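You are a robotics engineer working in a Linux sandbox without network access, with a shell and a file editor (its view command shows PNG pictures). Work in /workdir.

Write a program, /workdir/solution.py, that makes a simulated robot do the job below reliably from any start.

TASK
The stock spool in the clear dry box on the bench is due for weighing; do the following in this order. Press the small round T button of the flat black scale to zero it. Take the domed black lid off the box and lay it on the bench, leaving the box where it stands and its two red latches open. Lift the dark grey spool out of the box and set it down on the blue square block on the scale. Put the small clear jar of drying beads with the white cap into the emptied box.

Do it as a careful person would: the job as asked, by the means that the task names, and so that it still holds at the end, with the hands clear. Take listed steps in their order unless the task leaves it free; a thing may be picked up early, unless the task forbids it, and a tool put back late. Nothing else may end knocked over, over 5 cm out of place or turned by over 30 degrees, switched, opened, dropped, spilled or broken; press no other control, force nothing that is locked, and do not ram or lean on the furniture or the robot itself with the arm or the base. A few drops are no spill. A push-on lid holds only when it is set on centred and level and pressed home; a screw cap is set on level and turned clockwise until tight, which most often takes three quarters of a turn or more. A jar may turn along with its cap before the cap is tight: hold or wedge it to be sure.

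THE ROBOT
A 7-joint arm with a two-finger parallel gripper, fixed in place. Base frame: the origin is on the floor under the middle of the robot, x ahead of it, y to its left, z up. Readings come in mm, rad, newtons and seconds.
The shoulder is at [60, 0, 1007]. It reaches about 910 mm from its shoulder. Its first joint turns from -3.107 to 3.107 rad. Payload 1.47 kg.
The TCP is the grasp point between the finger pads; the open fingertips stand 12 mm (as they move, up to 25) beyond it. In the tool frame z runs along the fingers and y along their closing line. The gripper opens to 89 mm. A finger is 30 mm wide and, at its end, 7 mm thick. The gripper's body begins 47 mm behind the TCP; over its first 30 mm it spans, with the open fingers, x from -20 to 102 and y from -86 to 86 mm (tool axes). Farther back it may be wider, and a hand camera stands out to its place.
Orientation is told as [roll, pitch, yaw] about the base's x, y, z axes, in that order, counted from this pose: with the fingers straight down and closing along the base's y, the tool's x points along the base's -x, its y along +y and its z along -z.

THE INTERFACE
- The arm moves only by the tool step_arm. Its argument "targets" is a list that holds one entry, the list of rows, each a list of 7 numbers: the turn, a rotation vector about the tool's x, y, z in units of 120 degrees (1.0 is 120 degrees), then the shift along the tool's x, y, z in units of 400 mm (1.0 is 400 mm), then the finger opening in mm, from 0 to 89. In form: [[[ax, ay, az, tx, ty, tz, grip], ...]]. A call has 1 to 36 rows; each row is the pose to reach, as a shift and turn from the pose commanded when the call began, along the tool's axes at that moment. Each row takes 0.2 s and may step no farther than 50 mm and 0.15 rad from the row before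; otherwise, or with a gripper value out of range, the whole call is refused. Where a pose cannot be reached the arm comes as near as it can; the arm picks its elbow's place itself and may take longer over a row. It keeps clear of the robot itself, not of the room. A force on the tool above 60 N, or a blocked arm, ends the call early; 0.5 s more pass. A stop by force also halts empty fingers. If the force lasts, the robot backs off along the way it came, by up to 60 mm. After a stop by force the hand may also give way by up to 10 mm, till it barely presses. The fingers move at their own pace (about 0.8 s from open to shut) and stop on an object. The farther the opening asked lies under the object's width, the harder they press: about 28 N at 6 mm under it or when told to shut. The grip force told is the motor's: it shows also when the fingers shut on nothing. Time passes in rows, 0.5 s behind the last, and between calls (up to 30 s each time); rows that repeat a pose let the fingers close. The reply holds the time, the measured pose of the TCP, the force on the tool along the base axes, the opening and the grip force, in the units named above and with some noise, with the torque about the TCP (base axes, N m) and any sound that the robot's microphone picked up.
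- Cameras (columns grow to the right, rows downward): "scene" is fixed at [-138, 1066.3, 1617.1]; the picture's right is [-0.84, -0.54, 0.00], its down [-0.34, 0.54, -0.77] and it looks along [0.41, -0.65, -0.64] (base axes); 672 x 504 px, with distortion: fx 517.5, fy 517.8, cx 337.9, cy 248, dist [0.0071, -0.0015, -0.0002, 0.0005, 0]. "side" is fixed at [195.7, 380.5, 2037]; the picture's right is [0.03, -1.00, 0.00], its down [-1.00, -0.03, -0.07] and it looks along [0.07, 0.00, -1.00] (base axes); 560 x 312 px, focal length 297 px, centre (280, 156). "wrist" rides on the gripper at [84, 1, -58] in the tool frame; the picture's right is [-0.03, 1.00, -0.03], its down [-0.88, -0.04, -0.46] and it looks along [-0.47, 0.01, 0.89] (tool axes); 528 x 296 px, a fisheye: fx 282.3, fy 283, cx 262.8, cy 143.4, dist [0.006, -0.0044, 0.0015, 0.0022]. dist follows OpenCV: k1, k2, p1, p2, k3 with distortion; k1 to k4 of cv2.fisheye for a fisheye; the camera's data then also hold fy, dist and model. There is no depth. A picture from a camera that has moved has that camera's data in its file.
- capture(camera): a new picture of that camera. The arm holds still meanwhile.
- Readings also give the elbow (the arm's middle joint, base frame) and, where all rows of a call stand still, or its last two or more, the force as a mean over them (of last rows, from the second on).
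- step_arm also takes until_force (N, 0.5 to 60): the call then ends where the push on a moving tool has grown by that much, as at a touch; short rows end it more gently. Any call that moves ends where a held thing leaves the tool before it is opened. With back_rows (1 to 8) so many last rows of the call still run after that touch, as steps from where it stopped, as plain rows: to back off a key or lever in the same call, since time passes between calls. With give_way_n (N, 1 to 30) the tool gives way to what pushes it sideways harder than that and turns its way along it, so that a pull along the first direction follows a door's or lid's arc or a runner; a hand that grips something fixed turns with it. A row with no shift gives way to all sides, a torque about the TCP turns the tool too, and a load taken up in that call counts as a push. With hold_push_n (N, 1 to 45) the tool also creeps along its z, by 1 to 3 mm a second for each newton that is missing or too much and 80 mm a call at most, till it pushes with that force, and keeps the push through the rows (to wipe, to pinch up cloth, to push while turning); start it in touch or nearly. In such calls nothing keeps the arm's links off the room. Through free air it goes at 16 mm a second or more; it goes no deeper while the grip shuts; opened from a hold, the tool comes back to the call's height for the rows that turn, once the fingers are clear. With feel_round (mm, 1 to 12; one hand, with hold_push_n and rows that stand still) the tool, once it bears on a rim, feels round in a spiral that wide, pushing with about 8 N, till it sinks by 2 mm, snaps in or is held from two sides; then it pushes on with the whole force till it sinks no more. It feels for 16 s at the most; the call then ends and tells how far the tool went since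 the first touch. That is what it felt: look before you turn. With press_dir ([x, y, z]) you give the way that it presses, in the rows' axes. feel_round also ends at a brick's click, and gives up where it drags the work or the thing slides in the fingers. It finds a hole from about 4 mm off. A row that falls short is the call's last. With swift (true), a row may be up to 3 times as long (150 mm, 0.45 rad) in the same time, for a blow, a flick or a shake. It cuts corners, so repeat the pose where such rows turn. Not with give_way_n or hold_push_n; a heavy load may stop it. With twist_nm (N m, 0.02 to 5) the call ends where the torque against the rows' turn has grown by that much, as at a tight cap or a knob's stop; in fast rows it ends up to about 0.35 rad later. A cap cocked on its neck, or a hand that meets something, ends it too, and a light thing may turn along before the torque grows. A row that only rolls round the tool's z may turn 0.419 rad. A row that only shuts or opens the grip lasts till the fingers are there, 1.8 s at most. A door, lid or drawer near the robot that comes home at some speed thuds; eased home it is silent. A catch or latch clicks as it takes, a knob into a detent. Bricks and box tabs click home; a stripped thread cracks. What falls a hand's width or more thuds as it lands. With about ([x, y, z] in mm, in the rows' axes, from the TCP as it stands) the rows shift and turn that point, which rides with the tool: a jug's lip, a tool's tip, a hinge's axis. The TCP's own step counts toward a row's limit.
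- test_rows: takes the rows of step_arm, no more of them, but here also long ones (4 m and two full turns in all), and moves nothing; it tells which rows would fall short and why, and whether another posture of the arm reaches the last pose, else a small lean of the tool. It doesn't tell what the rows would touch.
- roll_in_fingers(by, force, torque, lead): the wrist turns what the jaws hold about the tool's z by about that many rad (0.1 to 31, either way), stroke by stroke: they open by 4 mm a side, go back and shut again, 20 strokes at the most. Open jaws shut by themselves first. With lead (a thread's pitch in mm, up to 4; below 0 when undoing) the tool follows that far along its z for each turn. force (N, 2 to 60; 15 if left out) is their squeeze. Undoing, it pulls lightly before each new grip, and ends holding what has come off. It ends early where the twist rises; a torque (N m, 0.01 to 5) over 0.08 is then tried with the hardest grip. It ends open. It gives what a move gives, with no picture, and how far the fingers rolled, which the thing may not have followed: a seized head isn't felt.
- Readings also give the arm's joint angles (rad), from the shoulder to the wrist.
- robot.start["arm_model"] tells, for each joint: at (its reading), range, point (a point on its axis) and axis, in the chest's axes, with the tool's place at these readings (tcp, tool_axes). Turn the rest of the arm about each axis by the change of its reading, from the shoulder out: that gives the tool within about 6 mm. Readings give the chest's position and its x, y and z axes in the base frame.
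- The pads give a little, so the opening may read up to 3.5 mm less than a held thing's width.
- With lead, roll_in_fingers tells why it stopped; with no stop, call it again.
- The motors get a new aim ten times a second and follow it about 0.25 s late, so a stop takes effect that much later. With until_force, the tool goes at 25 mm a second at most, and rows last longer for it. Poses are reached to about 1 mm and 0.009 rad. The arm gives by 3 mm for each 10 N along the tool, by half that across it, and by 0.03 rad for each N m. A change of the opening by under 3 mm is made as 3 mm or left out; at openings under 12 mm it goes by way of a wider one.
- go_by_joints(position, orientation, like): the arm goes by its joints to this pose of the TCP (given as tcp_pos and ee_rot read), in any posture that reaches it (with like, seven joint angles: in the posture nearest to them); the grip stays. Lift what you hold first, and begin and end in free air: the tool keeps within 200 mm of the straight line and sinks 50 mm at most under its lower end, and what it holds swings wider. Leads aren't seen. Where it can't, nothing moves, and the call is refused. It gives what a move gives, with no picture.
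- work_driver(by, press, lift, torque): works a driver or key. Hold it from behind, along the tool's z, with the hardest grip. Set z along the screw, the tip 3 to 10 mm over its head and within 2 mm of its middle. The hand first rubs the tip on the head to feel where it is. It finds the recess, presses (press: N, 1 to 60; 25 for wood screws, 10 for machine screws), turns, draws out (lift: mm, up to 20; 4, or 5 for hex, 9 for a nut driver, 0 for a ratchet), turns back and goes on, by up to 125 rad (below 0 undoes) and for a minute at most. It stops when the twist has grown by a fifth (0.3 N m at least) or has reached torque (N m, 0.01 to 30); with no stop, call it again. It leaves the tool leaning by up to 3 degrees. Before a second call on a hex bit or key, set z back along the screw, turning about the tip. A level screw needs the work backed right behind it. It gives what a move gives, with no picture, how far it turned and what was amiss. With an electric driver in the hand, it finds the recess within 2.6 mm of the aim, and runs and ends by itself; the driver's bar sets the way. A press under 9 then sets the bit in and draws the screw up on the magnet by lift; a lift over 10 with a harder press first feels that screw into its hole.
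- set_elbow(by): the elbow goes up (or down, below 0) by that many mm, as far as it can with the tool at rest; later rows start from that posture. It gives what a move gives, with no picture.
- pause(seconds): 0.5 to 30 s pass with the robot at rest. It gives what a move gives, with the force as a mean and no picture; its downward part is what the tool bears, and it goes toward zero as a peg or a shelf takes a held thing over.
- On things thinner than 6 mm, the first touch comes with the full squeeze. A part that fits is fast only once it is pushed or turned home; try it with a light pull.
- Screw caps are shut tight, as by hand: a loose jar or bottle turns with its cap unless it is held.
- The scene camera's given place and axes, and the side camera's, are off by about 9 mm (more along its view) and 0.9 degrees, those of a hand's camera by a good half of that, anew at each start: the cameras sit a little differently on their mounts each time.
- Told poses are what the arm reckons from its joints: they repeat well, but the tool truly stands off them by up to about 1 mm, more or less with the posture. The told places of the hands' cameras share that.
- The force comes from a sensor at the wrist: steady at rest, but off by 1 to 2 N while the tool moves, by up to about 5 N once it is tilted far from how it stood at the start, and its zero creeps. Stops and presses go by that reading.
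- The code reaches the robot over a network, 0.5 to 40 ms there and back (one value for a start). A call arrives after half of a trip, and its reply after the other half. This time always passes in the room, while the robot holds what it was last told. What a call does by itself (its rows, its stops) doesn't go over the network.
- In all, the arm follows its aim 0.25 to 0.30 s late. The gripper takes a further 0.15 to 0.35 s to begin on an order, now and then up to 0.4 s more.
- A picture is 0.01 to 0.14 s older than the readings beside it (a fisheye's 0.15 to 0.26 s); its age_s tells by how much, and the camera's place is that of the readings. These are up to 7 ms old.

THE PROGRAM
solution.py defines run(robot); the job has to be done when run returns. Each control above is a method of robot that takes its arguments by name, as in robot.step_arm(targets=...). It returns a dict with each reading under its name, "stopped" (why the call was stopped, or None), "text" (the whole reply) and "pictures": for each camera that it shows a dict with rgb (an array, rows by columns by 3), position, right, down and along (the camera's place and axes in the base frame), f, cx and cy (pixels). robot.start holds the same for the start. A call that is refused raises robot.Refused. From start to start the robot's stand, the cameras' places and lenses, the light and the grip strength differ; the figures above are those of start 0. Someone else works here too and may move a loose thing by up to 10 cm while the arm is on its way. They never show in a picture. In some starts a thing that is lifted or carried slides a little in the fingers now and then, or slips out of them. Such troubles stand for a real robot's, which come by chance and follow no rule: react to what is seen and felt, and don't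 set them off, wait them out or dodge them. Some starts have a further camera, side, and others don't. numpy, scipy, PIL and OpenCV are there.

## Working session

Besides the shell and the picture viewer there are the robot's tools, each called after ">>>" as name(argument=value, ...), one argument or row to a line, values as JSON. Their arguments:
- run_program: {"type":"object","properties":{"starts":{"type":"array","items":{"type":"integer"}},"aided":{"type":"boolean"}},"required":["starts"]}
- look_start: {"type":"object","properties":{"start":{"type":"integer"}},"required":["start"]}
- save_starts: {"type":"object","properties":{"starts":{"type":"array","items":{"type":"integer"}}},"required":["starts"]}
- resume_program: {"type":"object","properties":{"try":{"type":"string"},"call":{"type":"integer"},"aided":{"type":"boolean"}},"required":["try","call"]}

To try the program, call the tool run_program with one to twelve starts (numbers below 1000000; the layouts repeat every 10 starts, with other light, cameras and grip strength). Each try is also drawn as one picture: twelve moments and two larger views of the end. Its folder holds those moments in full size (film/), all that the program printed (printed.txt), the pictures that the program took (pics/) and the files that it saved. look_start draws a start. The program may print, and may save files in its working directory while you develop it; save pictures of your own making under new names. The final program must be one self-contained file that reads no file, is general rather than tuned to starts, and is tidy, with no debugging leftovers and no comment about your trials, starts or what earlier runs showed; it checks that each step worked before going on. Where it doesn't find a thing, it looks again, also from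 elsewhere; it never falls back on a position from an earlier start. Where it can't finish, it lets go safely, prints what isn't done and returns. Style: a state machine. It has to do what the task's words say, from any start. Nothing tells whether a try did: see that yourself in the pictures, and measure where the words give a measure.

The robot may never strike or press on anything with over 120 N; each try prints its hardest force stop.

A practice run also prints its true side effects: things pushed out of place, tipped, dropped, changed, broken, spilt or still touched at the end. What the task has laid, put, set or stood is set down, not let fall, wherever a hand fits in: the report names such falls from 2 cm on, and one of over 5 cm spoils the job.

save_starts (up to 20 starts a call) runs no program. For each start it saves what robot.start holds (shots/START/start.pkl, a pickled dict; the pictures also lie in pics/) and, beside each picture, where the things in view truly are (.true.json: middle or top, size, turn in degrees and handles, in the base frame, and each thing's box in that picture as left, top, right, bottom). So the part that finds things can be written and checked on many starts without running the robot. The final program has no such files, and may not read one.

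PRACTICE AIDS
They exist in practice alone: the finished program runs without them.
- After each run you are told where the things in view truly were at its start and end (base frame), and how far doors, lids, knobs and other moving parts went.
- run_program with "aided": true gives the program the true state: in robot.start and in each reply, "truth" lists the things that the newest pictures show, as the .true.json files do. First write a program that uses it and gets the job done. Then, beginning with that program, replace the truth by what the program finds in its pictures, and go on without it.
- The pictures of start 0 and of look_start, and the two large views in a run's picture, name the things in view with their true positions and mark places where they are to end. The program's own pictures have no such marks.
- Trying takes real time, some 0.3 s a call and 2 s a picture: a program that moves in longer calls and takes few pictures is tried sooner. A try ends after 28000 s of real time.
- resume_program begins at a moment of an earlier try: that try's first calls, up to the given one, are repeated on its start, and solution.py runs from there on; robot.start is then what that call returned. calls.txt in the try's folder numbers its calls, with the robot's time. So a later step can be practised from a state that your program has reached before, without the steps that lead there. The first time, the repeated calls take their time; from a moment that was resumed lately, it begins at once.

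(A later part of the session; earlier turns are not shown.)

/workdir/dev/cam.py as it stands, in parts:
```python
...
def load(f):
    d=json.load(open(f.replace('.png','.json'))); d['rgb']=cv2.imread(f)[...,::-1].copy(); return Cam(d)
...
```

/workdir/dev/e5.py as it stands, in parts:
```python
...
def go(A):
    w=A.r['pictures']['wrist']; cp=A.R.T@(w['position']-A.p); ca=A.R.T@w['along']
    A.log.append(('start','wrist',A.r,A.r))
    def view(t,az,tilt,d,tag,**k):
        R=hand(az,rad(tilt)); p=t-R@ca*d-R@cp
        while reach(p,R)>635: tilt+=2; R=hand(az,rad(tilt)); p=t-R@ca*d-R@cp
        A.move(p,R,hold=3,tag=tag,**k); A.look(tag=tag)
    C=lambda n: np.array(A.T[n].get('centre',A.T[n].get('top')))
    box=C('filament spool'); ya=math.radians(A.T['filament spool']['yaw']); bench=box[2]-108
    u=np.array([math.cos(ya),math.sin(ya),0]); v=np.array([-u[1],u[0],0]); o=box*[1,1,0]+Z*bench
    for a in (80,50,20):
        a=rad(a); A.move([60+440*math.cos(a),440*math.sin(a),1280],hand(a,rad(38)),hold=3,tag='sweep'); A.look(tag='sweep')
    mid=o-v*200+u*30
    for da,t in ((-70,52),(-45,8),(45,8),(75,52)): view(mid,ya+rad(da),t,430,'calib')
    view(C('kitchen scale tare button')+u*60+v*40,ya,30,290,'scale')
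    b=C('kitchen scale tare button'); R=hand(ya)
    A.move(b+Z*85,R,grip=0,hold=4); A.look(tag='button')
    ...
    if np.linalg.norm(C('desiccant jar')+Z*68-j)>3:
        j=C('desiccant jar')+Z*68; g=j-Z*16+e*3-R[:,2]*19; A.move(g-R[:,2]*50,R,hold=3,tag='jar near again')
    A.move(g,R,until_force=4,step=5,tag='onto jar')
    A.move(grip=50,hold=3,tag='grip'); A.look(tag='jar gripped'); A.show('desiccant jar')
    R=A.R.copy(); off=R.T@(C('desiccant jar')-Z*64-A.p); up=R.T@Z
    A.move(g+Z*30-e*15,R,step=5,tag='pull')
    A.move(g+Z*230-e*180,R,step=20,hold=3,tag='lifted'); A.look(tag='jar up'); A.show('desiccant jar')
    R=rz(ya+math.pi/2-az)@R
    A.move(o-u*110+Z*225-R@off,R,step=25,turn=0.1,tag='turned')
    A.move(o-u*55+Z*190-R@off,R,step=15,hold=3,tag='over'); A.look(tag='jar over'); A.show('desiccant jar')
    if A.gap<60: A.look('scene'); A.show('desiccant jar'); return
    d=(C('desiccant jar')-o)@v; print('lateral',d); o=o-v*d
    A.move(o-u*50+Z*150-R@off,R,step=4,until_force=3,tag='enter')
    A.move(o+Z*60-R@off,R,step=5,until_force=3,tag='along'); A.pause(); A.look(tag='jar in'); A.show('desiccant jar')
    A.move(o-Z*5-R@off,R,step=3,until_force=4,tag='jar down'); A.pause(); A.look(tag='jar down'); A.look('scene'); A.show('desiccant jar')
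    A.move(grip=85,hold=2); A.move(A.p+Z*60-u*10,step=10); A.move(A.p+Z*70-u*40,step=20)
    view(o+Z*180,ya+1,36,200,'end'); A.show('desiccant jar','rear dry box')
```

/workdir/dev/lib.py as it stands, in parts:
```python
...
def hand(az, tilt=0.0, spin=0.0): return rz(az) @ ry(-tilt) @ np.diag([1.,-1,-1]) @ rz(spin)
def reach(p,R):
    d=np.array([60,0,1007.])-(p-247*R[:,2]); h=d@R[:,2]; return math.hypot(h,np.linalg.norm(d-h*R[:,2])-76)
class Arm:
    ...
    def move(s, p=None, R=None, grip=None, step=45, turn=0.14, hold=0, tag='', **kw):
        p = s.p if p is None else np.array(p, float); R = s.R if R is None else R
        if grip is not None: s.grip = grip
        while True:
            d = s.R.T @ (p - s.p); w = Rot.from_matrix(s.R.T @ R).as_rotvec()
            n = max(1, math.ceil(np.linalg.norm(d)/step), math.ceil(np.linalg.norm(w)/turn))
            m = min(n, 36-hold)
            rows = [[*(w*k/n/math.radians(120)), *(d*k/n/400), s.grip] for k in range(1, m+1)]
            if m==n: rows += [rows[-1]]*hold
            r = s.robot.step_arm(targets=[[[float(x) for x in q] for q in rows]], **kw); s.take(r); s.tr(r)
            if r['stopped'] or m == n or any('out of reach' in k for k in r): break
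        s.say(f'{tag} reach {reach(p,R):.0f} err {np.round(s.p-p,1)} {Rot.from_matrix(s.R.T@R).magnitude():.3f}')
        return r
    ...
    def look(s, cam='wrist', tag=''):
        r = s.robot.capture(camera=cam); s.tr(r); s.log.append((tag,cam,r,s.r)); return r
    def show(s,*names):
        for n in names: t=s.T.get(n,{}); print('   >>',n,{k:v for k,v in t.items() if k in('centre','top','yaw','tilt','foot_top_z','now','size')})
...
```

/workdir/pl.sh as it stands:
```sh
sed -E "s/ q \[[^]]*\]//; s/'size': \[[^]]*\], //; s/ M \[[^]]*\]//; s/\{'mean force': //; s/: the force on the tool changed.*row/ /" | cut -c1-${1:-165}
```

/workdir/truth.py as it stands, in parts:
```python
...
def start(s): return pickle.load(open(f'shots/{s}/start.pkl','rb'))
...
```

```bash
cd /workdir; cat > dev/dog.py <<'E'
import threading as _th, os as _os
_t=_th.Timer(1200,lambda:_os._exit(3)); _t.daemon=True; _t.start()
E
python3 - <<'E'
s=open('/workdir/dev/e5.py').read()
s=s.replace("        while reach(p,R)>635: tilt+=2; R=hand(az,rad(tilt)); p=t-R@ca*d-R@cp\n","        for _ in range(40):\n            if reach(p,R)>625: e=(p-[60,0,0])*[1,1,0]; p=p-8*e/np.linalg.norm(e)\n")
open('/workdir/dev/e5.py','w').write(s)
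s=open('/workdir/dev/lib.py').read()
s=s.replace("        while True:\n","        for _ in range(12):\n")
open('/workdir/dev/lib.py','w').write(s)
E
grep -n "121.9" runs/007_start1/calls.txt
cat > dev/e6.py <<'E'
def run(robot):
    A=Arm(robot); A.grip=50; A.look()
    ya=rad(38.5); u=np.array([math.cos(ya),math.sin(ya),0]); v=np.array([-u[1],u[0],0]); o=np.array([304,538,848.])
    C=lambda n: np.array(A.T[n].get('centre',A.T[n].get('top')))
    R=A.R.copy(); p=A.p-v*((C('desiccant jar')-o)@v)+u*30; p[2]-=A.T['desiccant jar']['foot_top_z'][0]-848
    A.say=lambda *a:0
    A.move(p+Z*190,R);A.move(p+Z*190,R)
    for h,ds in ((160,(0,2,4,6,0,-2,-4,-6,0)),(50,(0,2,4,0,-2,-4,0))):
        for d in ds:
            A.move(p+Z*h+v*d,R,step=4,hold=3); A.look()
            print(h,d,np.round((A.p-p)@v,1),'jar',np.round((C('desiccant jar')-o)@v,1),np.round((C('jar lid')-o)@v,1),'latch',np.round(((C('rear dry box left latch'))-o)@v,1),'box',np.round((C('rear dry box')-o)@v,1),A.T['rear dry box']['tilt'],'F',np.round(np.array(A.r['mean force'])@v,2),A.r['mean force'][2])
E
cat dev/dog.py dev/lib.py dev/e6.py > solution.py
```

```text
77:77 121.9 s step_arm
78:78 121.9 s capture
```

>>> resume_program(
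  try="007_start1",
  call=77,
  aided=true,
)

```text
start 1: the program ran to its end; ended at 152 s after 35 calls; force stops 0; side effects: beads jar/cap is still touched; picture: runs/008_start1/film.png
truly, at the start (base frame, mm): kitchen scale tare button middle [545.0, 60.0, 867.0], slid to -0.0 (shut 0.0, open 2.0); rear dry box middle [304.0, 538.0, 935.0], turned -52.0 degrees; filament spool middle [304.0, 538.0, 956.0], turned 39.0 degrees; weighing riser top [604.0, 148.0, 896.0], turned -42.0 degrees; desiccant jar middle [110.0, 703.0, 912.0], turned -52.0 degrees; rear dry box right latch middle [353.0, 475.0, 1028.0], turned to 60.0 degrees (shut 0.0, open 60.0); rear dry box lid middle [304.0, 538.0, 1051.0], turned -52.0 degrees
truly, at the end (base frame, mm): kitchen scale tare button middle [545.0, 60.0, 867.0], slid to -0.0 (shut 0.0, open 2.0); rear dry box middle [303.0, 534.0, 935.0], turned -50.0 degrees; filament spool middle [599.0, 145.0, 996.0], turned 39.0 degrees; weighing riser top [604.0, 148.0, 896.0], turned -42.0 degrees; desiccant jar middle [285.0, 521.0, 961.0], turned -8.0 degrees; rear dry box top [303.0, 534.0, 858.0], turned -50.0 degrees; jar lid middle [284.0, 521.0, 1021.0], turned -8.0 degrees; rear dry box right latch middle [354.0, 473.0, 1028.0], turned to 60.0 degrees (shut 0.0, open 60.0); rear dry box left latch middle [252.0, 595.0, 1028.0], turned to 60.0 degrees (shut 0.0, open 60.0); rear dry box lid middle [429.0, 350.0, 877.0], turned -51.0 degrees; printed clip middle [509.0, 526.0, 856.0], turned 111.0 degrees; sanding block middle [520.0, 639.0, 863.0], turned -14.0 degrees; nail brush middle [441.0, 767.0, 865.0], turned -75.0 degrees; sponge middle [313.0, 817.0, 864.0]; job card middle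 [614.0, 421.0, 858.0], turned -47.0 degrees; pad of job cards middle [615.0, 426.0, 853.0], turned -49.0 degrees
truly, parts that move: kitchen scale tare button slides from 0 (shut) to 2 (open) mm: -0 at the start, -0 to 1.8 on the way, -0 at the end; rear dry box right latch turns from 0 (shut) to 60 (open) degrees: 60 at the start, 60 to 60 on the way, 60 at the end; rear dry box left latch turns from 0 (shut) to 60 (open) degrees: 60 at the start, 59.8 to 60 on the way, 60 at the end; dryer heat dial turns from -50 (shut) to 50 (open) degrees: -50 at the start, -50 to -50 on the way, -50 at the end; tool drawer slides from 0 (shut) to 380 (open) mm: 27.5 at the start, 27.5 to 27.5 on the way, 27.5 at the end; spares drawer slides from 0 (shut) to 380 (open) mm: 0 at the start, 0 to 0 on the way, 0 at the end
160 0 -0.7 jar -0.7 -1.5 latch 81.1 box 1.4 0 F 0.27 -2.1
160 2 1.9 jar 1.3 1.3 latch 81.1 box 1.4 0 F -0.02 -2.07
160 4 3.2 jar 2.7 2.7 latch 81.1 box 1.4 0 F -0.18 -1.83
160 6 6.2 jar 4.9 5.5 latch 81.1 box 2.0 0 F -1.04 -1.69
160 0 0.8 jar -0.1 0.6 latch 81.1 box 2.0 0 F 0.64 -1.85
160 -2 -2.2 jar -2.3 -3.0 latch 79.5 box 0.6 0 F 0.71 -1.93
160 -4 -3.6 jar -2.9 -3.7 latch 79.5 box 0.6 0 F 0.46 -1.73
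160 -6 -6.4 jar -6.5 -7.3 latch 77.1 box -2.3 0 F 1.13 -1.8
160 0 0.5 jar -0.9 -0.1 latch 77.1 box -2.3 0 F -0.21 -1.99
50 0 -0.5 jar -2.1 -1.5 latch 77.1 box -3.0 0 F 0.29 -1.94
50 2 1.3 jar -1.5 0.6 latch 78.5 box -0.9 0 F 0.05 -1.88
50 4 4.0 jar 2.1 2.7 latch 81.5 box 1.9 0 F 0.06 -1.76
50 0 0.9 jar -0.9 -0.2 latch 80.1 box 0.5 0 F 0.45 -1.86
50 -2 -2.5 jar -4.3 -3.7 latch 76.4 box -2.5 0 F 0.48 -1.8
50 -4 -4.0 jar -5.1 -5.1 latch 75.6 box -3.9 0 F 0.31 -1.75
50 0 0.4 jar -1.5 -0.9 latch 77.0 box -2.5 0 F 0.1 -1.99
```

```bash
cd /workdir; python3 - <<'E'
s=open('/workdir/dev/e5.py').read()
a=s.index("    A.move(o-u*110+Z*225-R@off"); b=s.index("    A.move(o+Z*60-R@off")
s=s[:a]+'''    R2=Rot.from_rotvec(-v*rad(16)).as_matrix()@R
    A.move(o-u*80+Z*235-R2@off,R2,step=25,turn=0.1,tag='turned')
    A.move(o-u*10+Z*200-R2@off,R2,step=15,hold=3,tag='over'); A.look(tag='jar over'); A.show('desiccant jar')
    if A.gap<60: A.look('scene'); A.show('desiccant jar'); return
    o=(C('rear dry box left latch')-v*80)*[1,1,0]+Z*bench
    d=(C('desiccant jar')-o)@v; err=[-5,-3,0,3,5][int(abs(A.robot.start['tcp_pos'][0])*10)%5]; print('lateral',d,err); o=o-v*d+v*err
    A.move(o-u*10+Z*150-R2@off,R2,step=3,until_force=4,tag='enter')
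    if A.r['stopped']:
        A.move(A.p+Z*10); o=o-v*err; A.move(A.p-v*err); A.move(o-u*10+Z*150-R2@off,R2,step=3,until_force=4,tag='enter2')
'''+s[b:]
s=s.replace("    box=C('filament spool'); ya=","    A.log+=[('start',c,A.r,A.r) for c in A.r['pictures'] if c!='wrist'][:0]\n    box=C('filament spool'); ya=")
open('/workdir/dev/e5.py','w').write(s)
E
cat dev/dog.py dev/lib.py dev/e5.py > solution.py
```

```text
(no output)
```

>>> run_program(
  starts=[2,3,4,5,6,7,8,9,10,11],
  aided=true,
)

```text
start 2: the program ran to its end; ended at 149 s after 94 calls; force stops 0; side effects: none; picture: runs/009_start2/film.png
truly, at the start (base frame, mm): kitchen scale tare button middle [589.0, 100.0, 874.0], slid to -0.0 (shut 0.0, open 2.0); rear dry box middle [319.0, 562.0, 942.0], turned -48.0 degrees; filament spool middle [319.0, 562.0, 962.0], turned 42.0 degrees; weighing riser top [643.0, 222.0, 902.0], turned 15.0 degrees; desiccant jar middle [115.0, 716.0, 919.0], turned -48.0 degrees; rear dry box right latch middle [372.0, 503.0, 1035.0], turned to 60.0 degrees (shut 0.0, open 60.0)
truly, at the end (base frame, mm): kitchen scale tare button middle [589.0, 100.0, 874.0], slid to -0.0 (shut 0.0, open 2.0); rear dry box middle [319.0, 562.0, 942.0], turned -48.0 degrees; filament spool middle [648.0, 226.0, 1003.0], turned -139.0 degrees; weighing riser top [643.0, 222.0, 902.0], turned 15.0 degrees; desiccant jar middle [319.0, 563.0, 930.0], turned -2.0 degrees; rear dry box right latch middle [372.0, 503.0, 1035.0], turned to 60.0 degrees (shut 0.0, open 60.0); jar lid middle [319.0, 563.0, 990.0], turned -2.0 degrees; rear dry box left latch middle [266.0, 622.0, 1035.0], turned to 60.0 degrees (shut 0.0, open 60.0); rear dry box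 lid middle [455.0, 381.0, 883.0], turned -48.0 degrees; printed clip middle [521.0, 606.0, 863.0], turned 163.0 degrees; sanding block middle [494.0, 685.0, 870.0], turned 2.0 degrees; nail brush middle [359.0, 770.0, 872.0], turned -43.0 degrees; job card middle [635.0, 465.0, 865.0], turned -43.0 degrees; pad of job cards middle [636.0, 470.0, 860.0], turned -45.0 degrees; sponge middle [277.0, 846.0, 871.0]; marker pen middle [584.0, 751.0, 864.0], turned -10.0 degrees
truly, parts that move: kitchen scale tare button slides from 0 (shut) to 2 (open) mm: -0 at the start, -0 to 0.6 on the way, -0 at the end; rear dry box right latch turns from 0 (shut) to 60 (open) degrees: 60 at the start, 60 to 60 on the way, 60 at the end; rear dry box left latch turns from 0 (shut) to 60 (open) degrees: 60 at the start, 60 to 60 on the way, 60 at the end; tool drawer slides from 0 (shut) to 380 (open) mm: 0 at the start, 0 to 0 on the way, 0 at the end; spares drawer slides from 0 (shut) to 380 (open) mm: 0 at the start, 0 to 0 on the way, 0 at the end; dryer heat dial turns from -50 (shut) to 50 (open) degrees: -50 at the start, -50 to -50 on the way, -50 at the end

start 3: the program ran to its end; ended at 148 s after 91 calls; force stops 0; side effects: none; picture: runs/009_start3/film.png
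truly, at the start (base frame, mm): kitchen scale tare button middle [598.0, 102.0, 866.0], slid to -0.0 (shut 0.0, open 2.0); rear dry box middle [304.0, 549.0, 934.0], turned -45.0 degrees; filament spool middle [304.0, 549.0, 954.0], turned 45.0 degrees; weighing riser top [642.0, 230.0, 894.0], turned 98.0 degrees; desiccant jar middle [92.0, 691.0, 911.0], turned -45.0 degrees
truly, at the end (base frame, mm): kitchen scale tare button middle [598.0, 102.0, 866.0], slid to -0.0 (shut 0.0, open 2.0); rear dry box middle [301.0, 549.0, 934.0], turned -46.0 degrees; filament spool middle [646.0, 232.0, 995.0], turned -136.0 degrees; weighing riser top [642.0, 231.0, 894.0], turned 98.0 degrees; desiccant jar middle [298.0, 545.0, 918.0], turned 3.0 degrees; rear dry box right latch middle [356.0, 492.0, 1026.0], turned to 60.0 degrees (shut 0.0, open 60.0); jar lid middle [293.0, 539.0, 977.0], turned 3.0 degrees; rear dry box left latch middle [246.0, 607.0, 1026.0], turned to 60.0 degrees (shut 0.0, open 60.0); rear dry box lid middle [450.0, 376.0, 875.0], turned -46.0 degrees; printed clip middle [512.0, 547.0, 855.0], turned -18.0 degrees; sanding block middle [513.0, 653.0, 862.0], turned -29.0 degrees; job card middle [625.0, 469.0, 857.0], turned -40.0 degrees; nail brush middle [420.0, 794.0, 864.0], turned -114.0 degrees; pad of job cards middle [625.0, 473.0, 852.0], turned -42.0 degrees; sponge middle [247.0, 824.0, 863.0]
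truly, parts that move: kitchen scale tare button slides from 0 (shut) to 2 (open) mm: -0 at the start, -0 to 1.1 on the way, -0 at the end; rear dry box left latch turns from 0 (shut) to 60 (open) degrees: 60 at the start, 59.9 to 60 on the way, 60 at the end; rear dry box right latch turns from 0 (shut) to 60 (open) degrees: 60 at the start, 60 to 60 on the way, 60 at the end; tool drawer slides from 0 (shut) to 380 (open) mm: 0 at the start, 0 to 0 on the way, 0 at the end; spares drawer slides from 0 (shut) to 380 (open) mm: 65.1 at the start, 65.1 to 65.1 on the way, 65.1 at the end; dryer heat dial turns from -50 (shut) to 50 (open) degrees: -50 at the start, -50 to -50 on the way, -50 at the end

start 4: the program ran to its end; ended at 59 s after 40 calls; force stops 0; side effects: none; picture: runs/009_start4/film.png
truly, at the start (base frame, mm): kitchen scale tare button middle [581.0, 161.0, 860.0], slid to -0.0 (shut 0.0, open 2.0); rear dry box middle [302.0, 619.0, 928.0], turned -47.0 degrees; filament spool middle [302.0, 619.0, 949.0], turned 43.0 degrees; weighing riser top [628.0, 286.0, 889.0], turned 112.0 degrees; desiccant jar middle [96.0, 768.0, 905.0], turned -47.0 degrees; rear dry box right latch middle [356.0, 560.0, 1021.0], turned to 60.0 degrees (shut 0.0, open 60.0); rear dry box lid middle [302.0, 619.0, 1044.0], turned -47.0 degrees; rear dry box left latch middle [248.0, 677.0, 1021.0], turned to 60.0 degrees (shut 0.0, open 60.0)
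truly, at the end (base frame, mm): kitchen scale tare button middle [581.0, 161.0, 860.0], slid to -0.0 (shut 0.0, open 2.0); rear dry box middle [302.0, 619.0, 928.0], turned -47.0 degrees; filament spool middle [302.0, 619.0, 949.0], turned 42.0 degrees; weighing riser top [628.0, 286.0, 889.0], turned 112.0 degrees; desiccant jar middle [96.0, 768.0, 905.0], turned -47.0 degrees; rear dry box right latch middle [356.0, 561.0, 1021.0], turned to 60.0 degrees (shut 0.0, open 60.0); rear dry box lid middle [305.0, 622.0, 1044.0], turned -47.0 degrees; rear dry box left latch middle [248.0, 677.0, 1021.0], turned to 60.0 degrees (shut 0.0, open 60.0); printed clip middle [487.0, 588.0, 849.0], turned -171.0 degrees; job card middle [620.0, 527.0, 852.0], turned -42.0 degrees; weighing riser middle [628.0, 286.0, 874.0], turned 116.0 degrees; pad of job cards middle [621.0, 532.0, 846.0], turned -44.0 degrees; kitchen scale middle [607.0, 260.0, 850.0], turned -47.0 degrees; rubber stamp middle [678.0, 638.0, 880.0], turned 5.0 degrees; sanding block middle [498.0, 744.0, 856.0], turned -34.0 degrees
truly, parts that move: kitchen scale tare button slides from 0 (shut) to 2 (open) mm: -0 at the start, -0 to 1 on the way, -0 at the end; rear dry box right latch turns from 0 (shut) to 60 (open) degrees: 60 at the start, 60 to 60 on the way, 60 at the end; rear dry box left latch turns from 0 (shut) to 60 (open) degrees: 60 at the start, 60 to 60 on the way, 60 at the end; tool drawer slides from 0 (shut) to 380 (open) mm: 67 at the start, 67 to 67 on the way, 67 at the end; dryer heat dial turns from -50 (shut) to 50 (open) degrees: -50 at the start, -50 to -50 on the way, -50 at the end

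start 5: the program ran to its end; ended at 143 s after 91 calls; force stops 0; side effects: none; picture: runs/009_start5/film.png
truly, at the start (base frame, mm): kitchen scale tare button middle [629.0, 50.0, 864.0], slid to -0.0 (shut 0.0, open 2.0); rear dry box middle [366.0, 516.0, 932.0], turned -49.0 degrees; filament spool middle [366.0, 516.0, 953.0], turned 41.0 degrees; weighing riser top [679.0, 180.0, 893.0], turned -48.0 degrees; desiccant jar middle [164.0, 672.0, 909.0], turned -49.0 degrees; rear dry box top [366.0, 516.0, 855.0], turned -49.0 degrees; rear dry box lid middle [366.0, 516.0, 1048.0], turned -49.0 degrees; rear dry box right latch middle [418.0, 456.0, 1025.0], turned to 60.0 degrees (shut 0.0, open 60.0); rear dry box left latch middle [314.0, 576.0, 1025.0], turned to 60.0 degrees (shut 0.0, open 60.0)
truly, at the end (base frame, mm): kitchen scale tare button middle [629.0, 50.0, 864.0], slid to -0.0 (shut 0.0, open 2.0); rear dry box middle [365.0, 518.0, 932.0], turned -50.0 degrees; filament spool middle [674.0, 175.0, 993.0], turned 41.0 degrees; weighing riser top [679.0, 180.0, 893.0], turned -48.0 degrees; desiccant jar middle [361.0, 513.0, 916.0], turned 2.0 degrees; rear dry box right latch middle [416.0, 457.0, 1025.0], turned to 60.0 degrees (shut 0.0, open 60.0); jar lid middle [356.0, 508.0, 976.0], turned 2.0 degrees; rear dry box left latch middle [314.0, 578.0, 1025.0], turned to 60.0 degrees (shut 0.0, open 60.0); rear dry box lid middle [497.0, 333.0, 874.0], turned -49.0 degrees; sanding block middle [530.0, 632.0, 860.0], turned 13.0 degrees; printed clip middle [601.0, 549.0, 853.0], turned -172.0 degrees; nail brush middle [434.0, 778.0, 862.0], turned -85.0 degrees; sponge middle [324.0, 794.0, 862.0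]; job card middle [681.0, 415.0, 856.0], turned -44.0 degrees; pad of job cards middle [681.0, 419.0, 850.0], turned -46.0 degrees; marker pen middle [667.0, 600.0, 854.0], turned -50.0 degrees
truly, parts that move: kitchen scale tare button slides from 0 (shut) to 2 (open) mm: -0 at the start, -0 to 0.2 on the way, -0 at the end; rear dry box right latch turns from 0 (shut) to 60 (open) degrees: 60 at the start, 60 to 60 on the way, 60 at the end; rear dry box left latch turns from 0 (shut) to 60 (open) degrees: 60 at the start, 60 to 60 on the way, 60 at the end; tool drawer slides from 0 (shut) to 380 (open) mm: 0 at the start, 0 to 0 on the way, 0 at the end; spares drawer slides from 0 (shut) to 380 (open) mm: 0 at the start, 0 to 0 on the way, 0 at the end

start 6: the program ran to its end; ended at 148 s after 91 calls; force stops 0; side effects: none; picture: runs/009_start6/film.png
truly, at the start (base frame, mm): kitchen scale tare button middle [640.0, 185.0, 874.0], slid to -0.0 (shut 0.0, open 2.0); rear dry box middle [318.0, 613.0, 942.0], turned -42.0 degrees; filament spool middle [318.0, 613.0, 963.0], turned 49.0 degrees; weighing riser top [683.0, 307.0, 903.0], turned 90.0 degrees; desiccant jar middle [98.0, 742.0, 919.0], turned -42.0 degrees; rear dry box right latch middle [377.0, 560.0, 1035.0], turned to 60.0 degrees (shut 0.0, open 60.0); rear dry box lid middle [318.0, 613.0, 1058.0], turned -42.0 degrees; rear dry box left latch middle [259.0, 666.0, 1035.0], turned to 60.0 degrees (shut 0.0, open 60.0)
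truly, at the end (base frame, mm): kitchen scale tare button middle [640.0, 185.0, 874.0], slid to -0.0 (shut 0.0, open 2.0); rear dry box middle [318.0, 616.0, 942.0], turned -42.0 degrees; filament spool middle [681.0, 305.0, 1003.0], turned 49.0 degrees; weighing riser top [684.0, 307.0, 903.0], turned 90.0 degrees; desiccant jar middle [314.0, 611.0, 926.0], turned 10.0 degrees; rear dry box top [318.0, 616.0, 865.0], turned -42.0 degrees; rear dry box right latch middle [377.0, 563.0, 1035.0], turned to 60.0 degrees (shut 0.0, open 60.0); jar lid middle [310.0, 605.0, 986.0], turned 10.0 degrees; rear dry box left latch middle [258.0, 669.0, 1035.0], turned to 60.0 degrees (shut 0.0, open 60.0); rear dry box lid middle [475.0, 451.0, 884.0], turned -41.0 degrees; printed clip middle [515.0, 665.0, 863.0], turned -17.0 degrees; sanding block middle [466.0, 749.0, 870.0], turned 20.0 degrees; nail brush middle [411.0, 822.0, 872.0], turned -137.0 degrees; job card middle [644.0, 554.0, 865.0], turned -37.0 degrees; pad of job cards middle [644.0, 558.0, 860.0], turned -39.0 degrees; marker pen middle [591.0, 745.0, 864.0], turned -77.0 degrees
truly, parts that move: kitchen scale tare button slides from 0 (shut) to 2 (open) mm: -0 at the start, -0 to 1.2 on the way, -0 at the end; rear dry box right latch turns from 0 (shut) to 60 (open) degrees: 60 at the start, 60 to 60 on the way, 60 at the end; rear dry box left latch turns from 0 (shut) to 60 (open) degrees: 60 at the start, 60 to 60 on the way, 60 at the end; tool drawer slides from 0 (shut) to 380 (open) mm: 0 at the start, 0 to 0 on the way, 0 at the end; spares drawer slides from 0 (shut) to 380 (open) mm: 0 at the start, 0 to 0 on the way, 0 at the end; dryer heat dial turns from -50 (shut) to 50 (open) degrees: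 -50 at the start, -50 to -50 on the way, -50 at the end

start 7: the program ran to its end; ended at 58 s after 40 calls; force stops 0; side effects: none; picture: runs/009_start7/film.png
truly, at the start (base frame, mm): kitchen scale tare button middle [635.0, 170.0, 875.0], slid to -0.0 (shut 0.0, open 2.0); rear dry box middle [305.0, 592.0, 943.0], turned -41.0 degrees; filament spool middle [305.0, 592.0, 963.0], turned 50.0 degrees; weighing riser top [652.0, 300.0, 903.0], turned -144.0 degrees; desiccant jar middle [83.0, 717.0, 920.0], turned -41.0 degrees; rear dry box top [305.0, 592.0, 866.0], turned -41.0 degrees; rear dry box lid middle [305.0, 592.0, 1059.0], turned -41.0 degrees; rear dry box left latch middle [245.0, 644.0, 1036.0], turned to 60.0 degrees (shut 0.0, open 60.0); rear dry box right latch middle [365.0, 540.0, 1036.0], turned to 60.0 degrees (shut 0.0, open 60.0); jar lid middle [83.0, 717.0, 980.0], turned -41.0 degrees
truly, at the end (base frame, mm): kitchen scale tare button middle [635.0, 170.0, 875.0], slid to -0.0 (shut 0.0, open 2.0); rear dry box middle [305.0, 592.0, 943.0], turned -41.0 degrees; filament spool middle [305.0, 592.0, 963.0], turned -126.0 degrees; weighing riser top [652.0, 300.0, 903.0], turned -144.0 degrees; desiccant jar middle [83.0, 717.0, 920.0], turned -41.0 degrees; rear dry box top [305.0, 592.0, 866.0], turned -41.0 degrees; rear dry box right latch middle [365.0, 540.0, 1036.0], turned to 60.0 degrees (shut 0.0, open 60.0); rear dry box lid middle [308.0, 599.0, 1058.0], turned -40.0 degrees; rear dry box left latch middle [245.0, 644.0, 1036.0], turned to 60.0 degrees (shut 0.0, open 60.0); weighing riser middle [652.0, 300.0, 889.0], turned -140.0 degrees; job card middle [632.0, 538.0,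 866.0], turned -36.0 degrees; printed clip middle [545.0, 615.0, 864.0], turned 126.0 degrees; pad of job cards middle [632.0, 543.0, 861.0], turned -38.0 degrees; kitchen scale middle [649.0, 271.0, 865.0], turned -41.0 degrees; sanding block middle [480.0, 703.0, 871.0], turned 55.0 degrees
truly, parts that move: kitchen scale tare button slides from 0 (shut) to 2 (open) mm: -0 at the start, -0 to 1.5 on the way, -0 at the end; rear dry box left latch turns from 0 (shut) to 60 (open) degrees: 60 at the start, 60 to 60 on the way, 60 at the end; rear dry box right latch turns from 0 (shut) to 60 (open) degrees: 60 at the start, 60 to 60 on the way, 60 at the end; tool drawer slides from 0 (shut) to 380 (open) mm: 0 at the start, 0 to 0 on the way, 0 at the end; spares drawer slides from 0 (shut) to 380 (open) mm: 0 at the start, 0 to 0 on the way, 0 at the end; dryer heat dial turns from -50 (shut) to 50 (open) degrees: -50 at the start, -50 to -50 on the way, -50 at the end

start 8: the program ran to its end; ended at 144 s after 91 calls; force stops 0; side effects: none; picture: runs/009_start8/film.png
truly, at the start (base frame, mm): kitchen scale tare button middle [546.0, 225.0, 879.0], slid to -0.0 (shut 0.0, open 2.0); rear dry box middle [208.0, 640.0, 946.0], turned -39.0 degrees; filament spool middle [208.0, 640.0, 967.0], turned 51.0 degrees; weighing riser top [563.0, 347.0, 907.0], turned -94.0 degrees; desiccant jar middle [-17.0, 761.0, 923.0], turned -39.0 degrees; rear dry box top [208.0, 640.0, 869.0], turned -39.0 degrees
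truly, at the end (base frame, mm): kitchen scale tare button middle [546.0, 225.0, 879.0], slid to -0.0 (shut 0.0, open 2.0); rear dry box middle [208.0, 640.0, 946.0], turned -39.0 degrees; filament spool middle [568.0, 351.0, 1007.0], turned -129.0 degrees; weighing riser top [563.0, 347.0, 907.0], turned -94.0 degrees; desiccant jar middle [207.0, 641.0, 935.0], turned 6.0 degrees; rear dry box right latch middle [269.0, 590.0, 1039.0], turned to 60.0 degrees (shut 0.0, open 60.0); jar lid middle [207.0, 641.0, 995.0], turned 6.0 degrees; rear dry box left latch middle [147.0, 691.0, 1039.0], turned to 60.0 degrees (shut 0.0, open 60.0); rear dry box lid middle [370.0, 486.0, 888.0], turned -40.0 degrees; printed clip middle [407.0, 697.0, 867.0], turned 169.0 degrees; sanding block middle [348.0, 803.0, 874.0], turned 25.0 degrees; nail brush middle [266.0, 913.0, 876.0], turned -125.0 degrees; job card middle [536.0, 593.0, 870.0], turned -34.0 degrees; pad of job cards middle [535.0, 597.0, 864.0], turned -36.0 degrees; marker pen middle [470.0, 803.0, 869.0], turned -55.0 degrees; sponge middle [147.0, 939.0, 876.0]
truly, parts that move: kitchen scale tare button slides from 0 (shut) to 2 (open) mm: -0 at the start, -0 to 0.8 on the way, -0 at the end; rear dry box right latch turns from 0 (shut) to 60 (open) degrees: 60 at the start, 60 to 60 on the way, 60 at the end; rear dry box left latch turns from 0 (shut) to 60 (open) degrees: 60 at the start, 60 to 60 on the way, 60 at the end; tool drawer slides from 0 (shut) to 380 (open) mm: 43.9 at the start, 43.9 to 43.9 on the way, 43.9 at the end; spares drawer slides from 0 (shut) to 380 (open) mm: 0 at the start, 0 to 0 on the way, 0 at the end; dryer heat dial turns from -50 (shut) to 50 (open) degrees: -50 at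 the start, -50 to -50 on the way, -50 at the end

start 9: the program ran to its end; ended at 121 s after 79 calls; force stops 0; side effects: beads jar/cap was dropped, not set down; picture: runs/009_start9/film.png
truly, at the start (base frame, mm): kitchen scale tare button middle [591.0, 130.0, 867.0], slid to -0.0 (shut 0.0, open 2.0); rear dry box middle [330.0, 598.0, 935.0], turned -49.0 degrees; filament spool middle [330.0, 598.0, 956.0], turned 41.0 degrees; weighing riser top [642.0, 254.0, 895.0], turned -91.0 degrees; desiccant jar middle [129.0, 755.0, 912.0], turned -49.0 degrees; rear dry box right latch middle [382.0, 538.0, 1028.0], turned to 60.0 degrees (shut 0.0, open 60.0); rear dry box lid middle [330.0, 598.0, 1051.0], turned -49.0 degrees; rear dry box left latch middle [278.0, 658.0, 1028.0], turned to 60.0 degrees (shut 0.0, open 60.0)
truly, at the end (base frame, mm): kitchen scale tare button middle [591.0, 130.0, 867.0], slid to -0.0 (shut 0.0, open 2.0); rear dry box middle [340.0, 606.0, 935.0], turned -49.0 degrees; filament spool middle [638.0, 251.0, 996.0], turned 40.0 degrees; weighing riser top [642.0, 254.0, 895.0], turned -91.0 degrees; desiccant jar middle [-410.0, 445.0, 38.0], turned -55.0 degrees; rear dry box top [340.0, 606.0, 858.0], turned -49.0 degrees; rear dry box right latch middle [391.0, 546.0, 1028.0], turned to 60.0 degrees (shut 0.0, open 60.0); rear dry box left latch middle [288.0, 667.0, 1028.0], turned to 60.0 degrees (shut 0.0, open 60.0); rear dry box lid middle [447.0, 436.0, 876.0], turned -62.0 degrees; printed clip middle [521.0, 574.0, 856.0], turned 180.0 degrees; sanding block middle [519.0, 678.0, 863.0], turned -18.0 degrees; nail brush middle [456.0, 805.0, 865.0], turned -143.0 degrees
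truly, parts that move: kitchen scale tare button slides from 0 (shut) to 2 (open) mm: -0 at the start, -0 to 0.9 on the way, -0 at the end; rear dry box right latch turns from 0 (shut) to 60 (open) degrees: 60 at the start, 60 to 60 on the way, 60 at the end; rear dry box left latch turns from 0 (shut) to 60 (open) degrees: 60 at the start, 60 to 60 on the way, 60 at the end; tool drawer slides from 0 (shut) to 380 (open) mm: 41.1 at the start, 41.1 to 41.1 on the way, 41.1 at the end; spares drawer slides from 0 (shut) to 380 (open) mm: 0 at the start, 0 to 0 on the way, 0 at the end; dryer heat dial turns from -50 (shut) to 50 (open) degrees: -50 at the start, -50 to -50 on the way, -50 at the end; dryer start key slides from 0 (shut) to 2 (open) mm: -0 at the start, -0 to -0 on the way, -0 at the end

start 10: the program ran to its end; ended at 148 s after 91 calls; force stops 0; side effects: none; picture: runs/009_start10/film.png
truly, at the start (base frame, mm): kitchen scale tare button middle [568.0, 154.0, 872.0], slid to -0.0 (shut 0.0, open 2.0); rear dry box middle [242.0, 579.0, 940.0], turned -41.0 degrees; filament spool middle [242.0, 579.0, 961.0], turned 49.0 degrees; weighing riser top [599.0, 290.0, 901.0], turned -63.0 degrees; desiccant jar middle [21.0, 705.0, 917.0], turned -41.0 degrees; rear dry box top [242.0, 579.0, 863.0], turned -41.0 degrees; rear dry box left latch middle [182.0, 631.0, 1033.0], turned to 60.0 degrees (shut 0.0, open 60.0); rear dry box lid middle [242.0, 579.0, 1056.0], turned -41.0 degrees; jar lid middle [21.0, 705.0, 977.0], turned -41.0 degrees; rear dry box right latch middle [302.0, 527.0, 1033.0], turned to 60.0 degrees (shut 0.0, open 60.0)
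truly, at the end (base frame, mm): kitchen scale tare button middle [568.0, 154.0, 872.0], slid to -0.0 (shut 0.0, open 2.0); rear dry box middle [242.0, 578.0, 940.0], turned -41.0 degrees; filament spool middle [604.0, 294.0, 1001.0], turned -131.0 degrees; weighing riser top [599.0, 290.0, 901.0], turned -63.0 degrees; desiccant jar middle [242.0, 578.0, 929.0], turned 5.0 degrees; rear dry box right latch middle [302.0, 526.0, 1033.0], turned to 60.0 degrees (shut 0.0, open 60.0); jar lid middle [241.0, 578.0, 989.0], turned 5.0 degrees; rear dry box left latch middle [183.0, 631.0, 1033.0], turned to 60.0 degrees (shut 0.0, open 60.0); rear dry box lid middle [399.0, 416.0, 882.0], turned -41.0 degrees; sanding block middle [406.0, 721.0, 868.0], turned -22.0 degrees; printed clip middle [491.0, 616.0, 861.0], turned 153.0 degrees; nail brush middle [306.0, 824.0, 870.0], turned -105.0 degrees; job card middle [568.0, 522.0, 863.0], turned -36.0 degrees; pad of job cards middle [568.0, 527.0, 858.0], turned -38.0 degrees; sponge middle [164.0, 856.0, 869.0]
truly, parts that move: kitchen scale tare button slides from 0 (shut) to 2 (open) mm: -0 at the start, -0 to -0 on the way, -0 at the end; rear dry box left latch turns from 0 (shut) to 60 (open) degrees: 60 at the start, 60 to 60 on the way, 60 at the end; rear dry box right latch turns from 0 (shut) to 60 (open) degrees: 60 at the start, 60 to 60 on the way, 60 at the end; tool drawer slides from 0 (shut) to 380 (open) mm: 36.1 at the start, 36.1 to 36.1 on the way, 36.1 at the end; spares drawer slides from 0 (shut) to 380 (open) mm: 0 at the start, 0 to 0 on the way, 0 at the end; dryer heat dial turns from -50 (shut) to 50 (open) degrees: -50 at the start, -50 to -50 on the way, -50 at the end

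start 11: the program ran to its end; ended at 144 s after 91 calls; force stops 0; side effects: none; picture: runs/009_start11/film.png
truly, at the start (base frame, mm): kitchen scale tare button middle [545.0, 60.0, 867.0], slid to -0.0 (shut 0.0, open 2.0); rear dry box middle [304.0, 538.0, 935.0], turned -52.0 degrees; filament spool middle [304.0, 538.0, 956.0], turned 39.0 degrees; weighing riser top [604.0, 148.0, 896.0], turned -42.0 degrees; desiccant jar middle [110.0, 703.0, 912.0], turned -52.0 degrees; rear dry box left latch middle [255.0, 600.0, 1028.0], turned to 60.0 degrees (shut 0.0, open 60.0); rear dry box lid middle [304.0, 538.0, 1051.0], turned -52.0 degrees; jar lid middle [110.0, 703.0, 972.0], turned -52.0 degrees; rear dry box right latch middle [353.0, 475.0, 1028.0], turned to 60.0 degrees (shut 0.0, open 60.0)
truly, at the end (base frame, mm): kitchen scale tare button middle [545.0, 60.0, 867.0], slid to -0.0 (shut 0.0, open 2.0); rear dry box middle [304.0, 538.0, 935.0], turned -51.0 degrees; filament spool middle [600.0, 146.0, 996.0], turned 38.0 degrees; weighing riser top [604.0, 148.0, 896.0], turned -42.0 degrees; desiccant jar middle [299.0, 535.0, 919.0], turned -8.0 degrees; rear dry box right latch middle [353.0, 476.0, 1028.0], turned to 60.0 degrees (shut 0.0, open 60.0); jar lid middle [292.0, 532.0, 979.0], turned -8.0 degrees; rear dry box left latch middle [254.0, 601.0, 1028.0], turned to 59.6 degrees (shut 0.0, open 60.0); rear dry box lid middle [429.0, 352.0, 877.0], turned -52.0 degrees; printed clip middle [509.0, 526.0, 856.0], turned 111.0 degrees; sanding block middle [520.0, 639.0, 863.0], turned -14.0 degrees; nail brush middle [441.0, 767.0, 865.0], turned -75.0 degrees; job card middle [614.0, 421.0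, 858.0], turned -47.0 degrees; pad of job cards middle [615.0, 426.0, 853.0], turned -49.0 degrees; sponge middle [313.0, 817.0, 864.0]; marker pen middle [607.0, 687.0, 857.0], turned -23.0 degrees
truly, parts that move: kitchen scale tare button slides from 0 (shut) to 2 (open) mm: -0 at the start, -0 to 1.1 on the way, -0 at the end; rear dry box left latch turns from 0 (shut) to 60 (open) degrees: 60 at the start, 59.5 to 60 on the way, 59.6 at the end; rear dry box right latch turns from 0 (shut) to 60 (open) degrees: 60 at the start, 60 to 60 on the way, 60 at the end; dryer start key slides from 0 (shut) to 2 (open) mm: -0 at the start, -0 to -0 on the way, -0 at the end; tool drawer slides from 0 (shut) to 380 (open) mm: 27.5 at the start, 27.5 to 27.5 on the way, 27.5 at the end; spares drawer slides from 0 (shut) to 380 (open) mm: 0 at the start, 0 to 0 on the way, 0 at the end; dryer heat dial turns from -50 (shut) to 50 (open) degrees: -50 at the start, -50 to -50 on the way, -50 at the end
```

```bash
cd /workdir; for s in 2 3 4 5 6 7 8 9 10 11; do grep '^press' runs/009_start$s/printed.txt | sed -E 's/ q \[[^]]*\]//; s/ M \[[^]]*\]//; s/stopped in row.*as much//' | cut -c1-130; done; for s in 4 7 9; do echo == $s; grep -A9 '^onto port' runs/009_start$s/printed.txt | sed -E 's/reach [0-9]+ err \[[^]]*\] [0-9.]+//' | bash pl.sh 135; done; grep -A14 '^onto jar' runs/009_start9/printed.txt | sed -E 's/reach [0-9]+ err \[[^]]*\] [0-9.]+//' | bash pl.sh 200; python3 - <<'E'
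import pickle,numpy as np
for s in (2,3,4,5,6,7,8,9,10,11):
    L=pickle.load(open(f'/workdir/runs/009_start{s}/log.pkl','rb'))
    o=[]
    for tag,cam,r,_ in L:
        for t in r['truth']:
            if (tag,t['name']) in (('lid gripped','rear dry box lid'),('lid up','rear dry box lid'),('lid low','rear dry box lid'),('jar up','desiccant jar'),('jar over','desiccant jar'),('jar down','desiccant jar'),('end','desiccant jar')) and cam=='wrist': o.append(f"{tag}:{t['tilt']}")
    print(s,o)
E
```

```text
press reach 481 err [0.1 0.4 6.6] 0.003 30.5 [589.1, 100.4, 898.6] F [-1.1, -0.4, 3.2] gap 0.0 22.1  as was asked; the commanded p
press reach 488 err [0.3 1.3 5.6] 0.003 31.4 [598.3, 103.3, 889.6] F [0.0, 0.3, 2.5] gap 0.0 22.3  as was asked; the commanded pos
press reach 484 err [0.9 0.6 6.7] 0.004 30.5 [581.9, 161.6, 884.7] F [-0.7, 0.3, 2.5] gap 0.0 16.4  as was asked; the commanded po
press reach 510 err [0.5 0.4 8.3] 0.004 29.6 [629.5, 50.4, 890.3] F [-0.7, -0.3, 3.1] gap 0.0 21.8  as was asked; the commanded po
press reach 549 err [ 0.6 -0.1  6.6] 0.005 30.9 [640.6, 184.9, 898.6] F [-0.2, 0.1, 2.9] gap 0.0 21.1  as was asked; the commanded
press reach 540 err [0.6 0.  6. ] 0.004 30.2 [635.6, 170.0, 899.0] F [0.2, -0.2, 2.0] gap 0.0 22.0  as was asked; the commanded po
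press reach 480 err [0.1 0.2 7.1] 0.003 31.3 [546.1, 225.2, 904.1] F [-1.6, -0.5, 3.3] gap 0.0 22.2  as was asked; the commanded p
press reach 487 err [-0.1 -0.4  7.2] 0.003 30.5 [590.9, 129.6, 892.2] F [-1.8, -0.2, 3.2] gap 0.0 17.6  as was asked; the commande
press reach 473 err [-0.1  0.5  7.6] 0.007 30.6 [567.9, 154.5, 897.6] F [-0.5, 0.0, 0.7] gap 0.0 22.4  as was asked; the commanded
press reach 431 err [1.2 0.6 6.9] 0.003 29.7 [546.2, 60.6, 891.9] F [-1.0, 0.3, 3.3] gap 0.0 22.1  as was asked; the commanded pos
== 4
onto port  46.2 [358.8, 670.8, 1074.3] F [-0.6, 0.0, -0.7] gap 40.0 0.0  
grip  48.1 [358.4, 670.9, 1075.0] F [0.8, -1.8, 0.9] gap 12.7 21.9  [0.1, -1.28, 0.36]}
pull  50.3 [358.2, 671.8, 1085.8] F [-0.8, 0.0, -1.9] gap 12.7 22.2  {'heard': 'pop'}
lifted  51.6 [357.9, 670.6, 1122.2] F [-0.7, 0.0, -0.6] gap 0.0 18.5 stopped in row 4: the held thing left the tool; the commande {'sto
   >> rear dry box lid {'centre': [305.0, 622.0, 1044.0], 'yaw': -47.0, 'tilt': 0, 'foot_top_z': [1015.0, 1072.0]}
over  54.1 [495.8, 493.9, 1134.4] F [-0.7, 0.3, -0.9] gap 0.0 17.9  
low  57.0 [497.5, 491.7, 924.0] F [-0.4, 0.3, -0.5] gap 0.0 17.8  [-0.56, 0.31, -0.8]}
   >> rear dry box lid {'centre': [305.0, 622.0, 1044.0], 'yaw': -47.0, 'tilt': 0, 'foot_top_z': [1015.0, 1072.0]}
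  59.2 [424.1, 424.9, 1124.4] F [-0.5, 0.1, -0.7] gap 0.0 17.6  [-0.93, -0.23, -0.54]}
   >> rear dry box lid {'centre': [305.0, 622.0, 1044.0], 'yaw': -47.0, 'tilt': 0, 'foot_top_z': [1015.0, 1072.0]}
== 7
onto port  44.5 [354.8, 650.8, 1088.6] F [-0.1, 0.2, -0.2] gap 39.9 0.0  
grip  46.5 [355.2, 650.4, 1088.6] F [1.6, -0.6, 0.1] gap 12.9 28.0  [0.59, -0.53, 0.02]}
pull  48.6 [353.8, 651.4, 1099.7] F [-0.1, -0.1, -1.5] gap 12.9 28.1  {'heard': 'pop'}
lifted  50.3 [354.4, 650.6, 1148.1] F [0.1, 0.2, -0.1] gap 0.0 22.6 stopped in row 6: the held thing left the tool; the commande {'stop
   >> rear dry box lid {'centre': [308.0, 599.0, 1058.0], 'yaw': -40.0, 'tilt': 0, 'foot_top_z': [1030.0, 1087.0]}
over  52.9 [513.6, 491.0, 1148.2] F [-0.1, 0.0, -0.1] gap 0.0 22.6  
low  55.8 [513.2, 491.2, 937.6] F [0.0, 0.2, 0.0] gap 0.0 22.2  [-0.1, 0.22, -0.17]}
   >> rear dry box lid {'centre': [308.0, 599.0, 1058.0], 'yaw': -40.0, 'tilt': 0, 'foot_top_z': [1030.0, 1087.0]}
  58.0 [448.4, 414.9, 1138.5] F [0.1, 0.2, 0.1] gap 0.0 22.8  [-0.22, -0.32, 0.06]}
   >> rear dry box lid {'centre': [308.0, 599.0, 1058.0], 'yaw': -40.0, 'tilt': 0, 'foot_top_z': [1030.0, 1087.0]}
== 9
onto port  46.1 [387.6, 648.6, 1081.7] F [0.3, 1.1, 1.0] gap 39.6 0.1  
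grip  48.1 [387.9, 648.2, 1082.1] F [1.5, 0.1, 1.5] gap 12.8 24.2  [0.49, -0.01, 1.45]}
pull  50.2 [387.9, 648.9, 1093.2] F [0.0, 0.4, -0.6] gap 12.8 23.4  {'heard': 'pop'}
lifted  52.4 [388.0, 647.4, 1140.3] F [-0.4, 1.1, -1.0] gap 12.8 23.7  [-1.77, -0.61, -2.1]}
   >> rear dry box lid {'centre': [335.0, 602.0, 1085.0], 'yaw': -49.0, 'tilt': 17, 'foot_top_z': [1022.0, 1148.0]}
over  55.0 [520.3, 465.8, 1142.7] F [0.7, -0.1, -1.1] gap 12.4 24.2  
low  58.0 [520.2, 466.1, 931.1] F [0.2, 0.4, -0.5] gap 12.4 23.8  [0.09, 0.38, -0.71]}
   >> rear dry box lid {'centre': [451.0, 435.0, 890.0], 'yaw': -64.0, 'tilt': 6, 'foot_top_z': [848.0, 932.0]}
lid down  61.2 [520.8, 465.4, 909.0] F [0.1, 0.4, 0.6] gap 12.4 23.6 stopped in row 13 's line, as far along as the tool got"}
  62.9 [520.9, 465.3, 909.2] F [0.6, 0.4, 0.6] gap 34.8 0.1  [0.39, 0.4, 0.55]}
onto jar  110.8 [129.0, 751.4, 982.4] F [0.4, 0.5, 0.5] gap 88.8 0.0  
grip  112.7 [128.9, 751.3, 982.6] F [0.1, 0.2, 1.0] gap 67.6 24.2  [0.23, 0.18, 0.87]}
   >> desiccant jar {'centre': [130.0, 755.0, 912.0], 'yaw': -49.0, 'tilt': 0, 'foot_top_z': [848.0, 976.0]}
pull  114.7 [127.4, 736.3, 1011.4] F [0.6, 0.0, -1.6] gap 67.6 24.1  
lifted  116.4 [120.3, 664.8, 1098.6] F [0.4, 0.6, 1.1] gap 50.0 0.0 stopped in row 6: the held thing left the tool; the commande {'stopped in row 6': 'the held thing left the tool; the commanded pose 
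   >> desiccant jar {'centre': [-118.0, 638.0, 390.0], 'yaw': -97.0, 'tilt': 158, 'foot_top_z': [310.0, 471.0]}
turned  118.8 [243.0, 517.1, 1211.2] F [0.6, 0.1, 0.5] gap 50.0 0.1  {'heard': 'thud'}
over  121.1 [296.8, 564.2, 1178.2] F [0.5, -0.2, 0.9] gap 50.0 0.0  [0.63, 0.19, 0.93]}
   >> desiccant jar {'centre': [-410.0, 445.0, 38.0], 'yaw': -55.0, 'tilt': 90, 'foot_top_z': [-18.0, 94.0]}
   >> desiccant jar {'centre': [-410.0, 445.0, 38.0], 'yaw': -55.0, 'tilt': 90, 'foot_top_z': [-18.0, 94.0]}
                                                                                                                                                                                                        
2 ['lid gripped:0', 'lid up:1', 'lid low:0', 'jar up:0', 'jar over:16', 'jar down:0', 'end:0']
3 ['lid gripped:0', 'lid up:0', 'lid low:0', 'jar up:0', 'jar over:16', 'jar down:0', 'end:7']
4 ['lid gripped:0', 'lid up:0', 'lid low:0']
5 ['lid gripped:0', 'lid up:0', 'lid low:0', 'jar up:0', 'jar over:16', 'jar down:1', 'end:7']
6 ['lid gripped:0', 'lid up:0', 'lid low:0', 'jar up:0', 'jar over:16', 'jar down:1', 'end:7']
7 ['lid gripped:0', 'lid up:0', 'lid low:0']
8 ['lid gripped:0', 'lid up:7', 'lid low:6', 'jar up:0', 'jar over:16', 'jar down:0', 'end:0']
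9 ['lid gripped:0', 'lid up:17', 'lid low:6', 'jar up:158', 'jar over:90']
10 ['lid gripped:0', 'lid up:0', 'lid low:0', 'jar up:1', 'jar over:15', 'jar down:1', 'end:1']
11 ['lid gripped:0', 'lid up:0', 'lid low:0', 'jar up:0', 'jar over:16', 'jar down:1', 'end:7']
```

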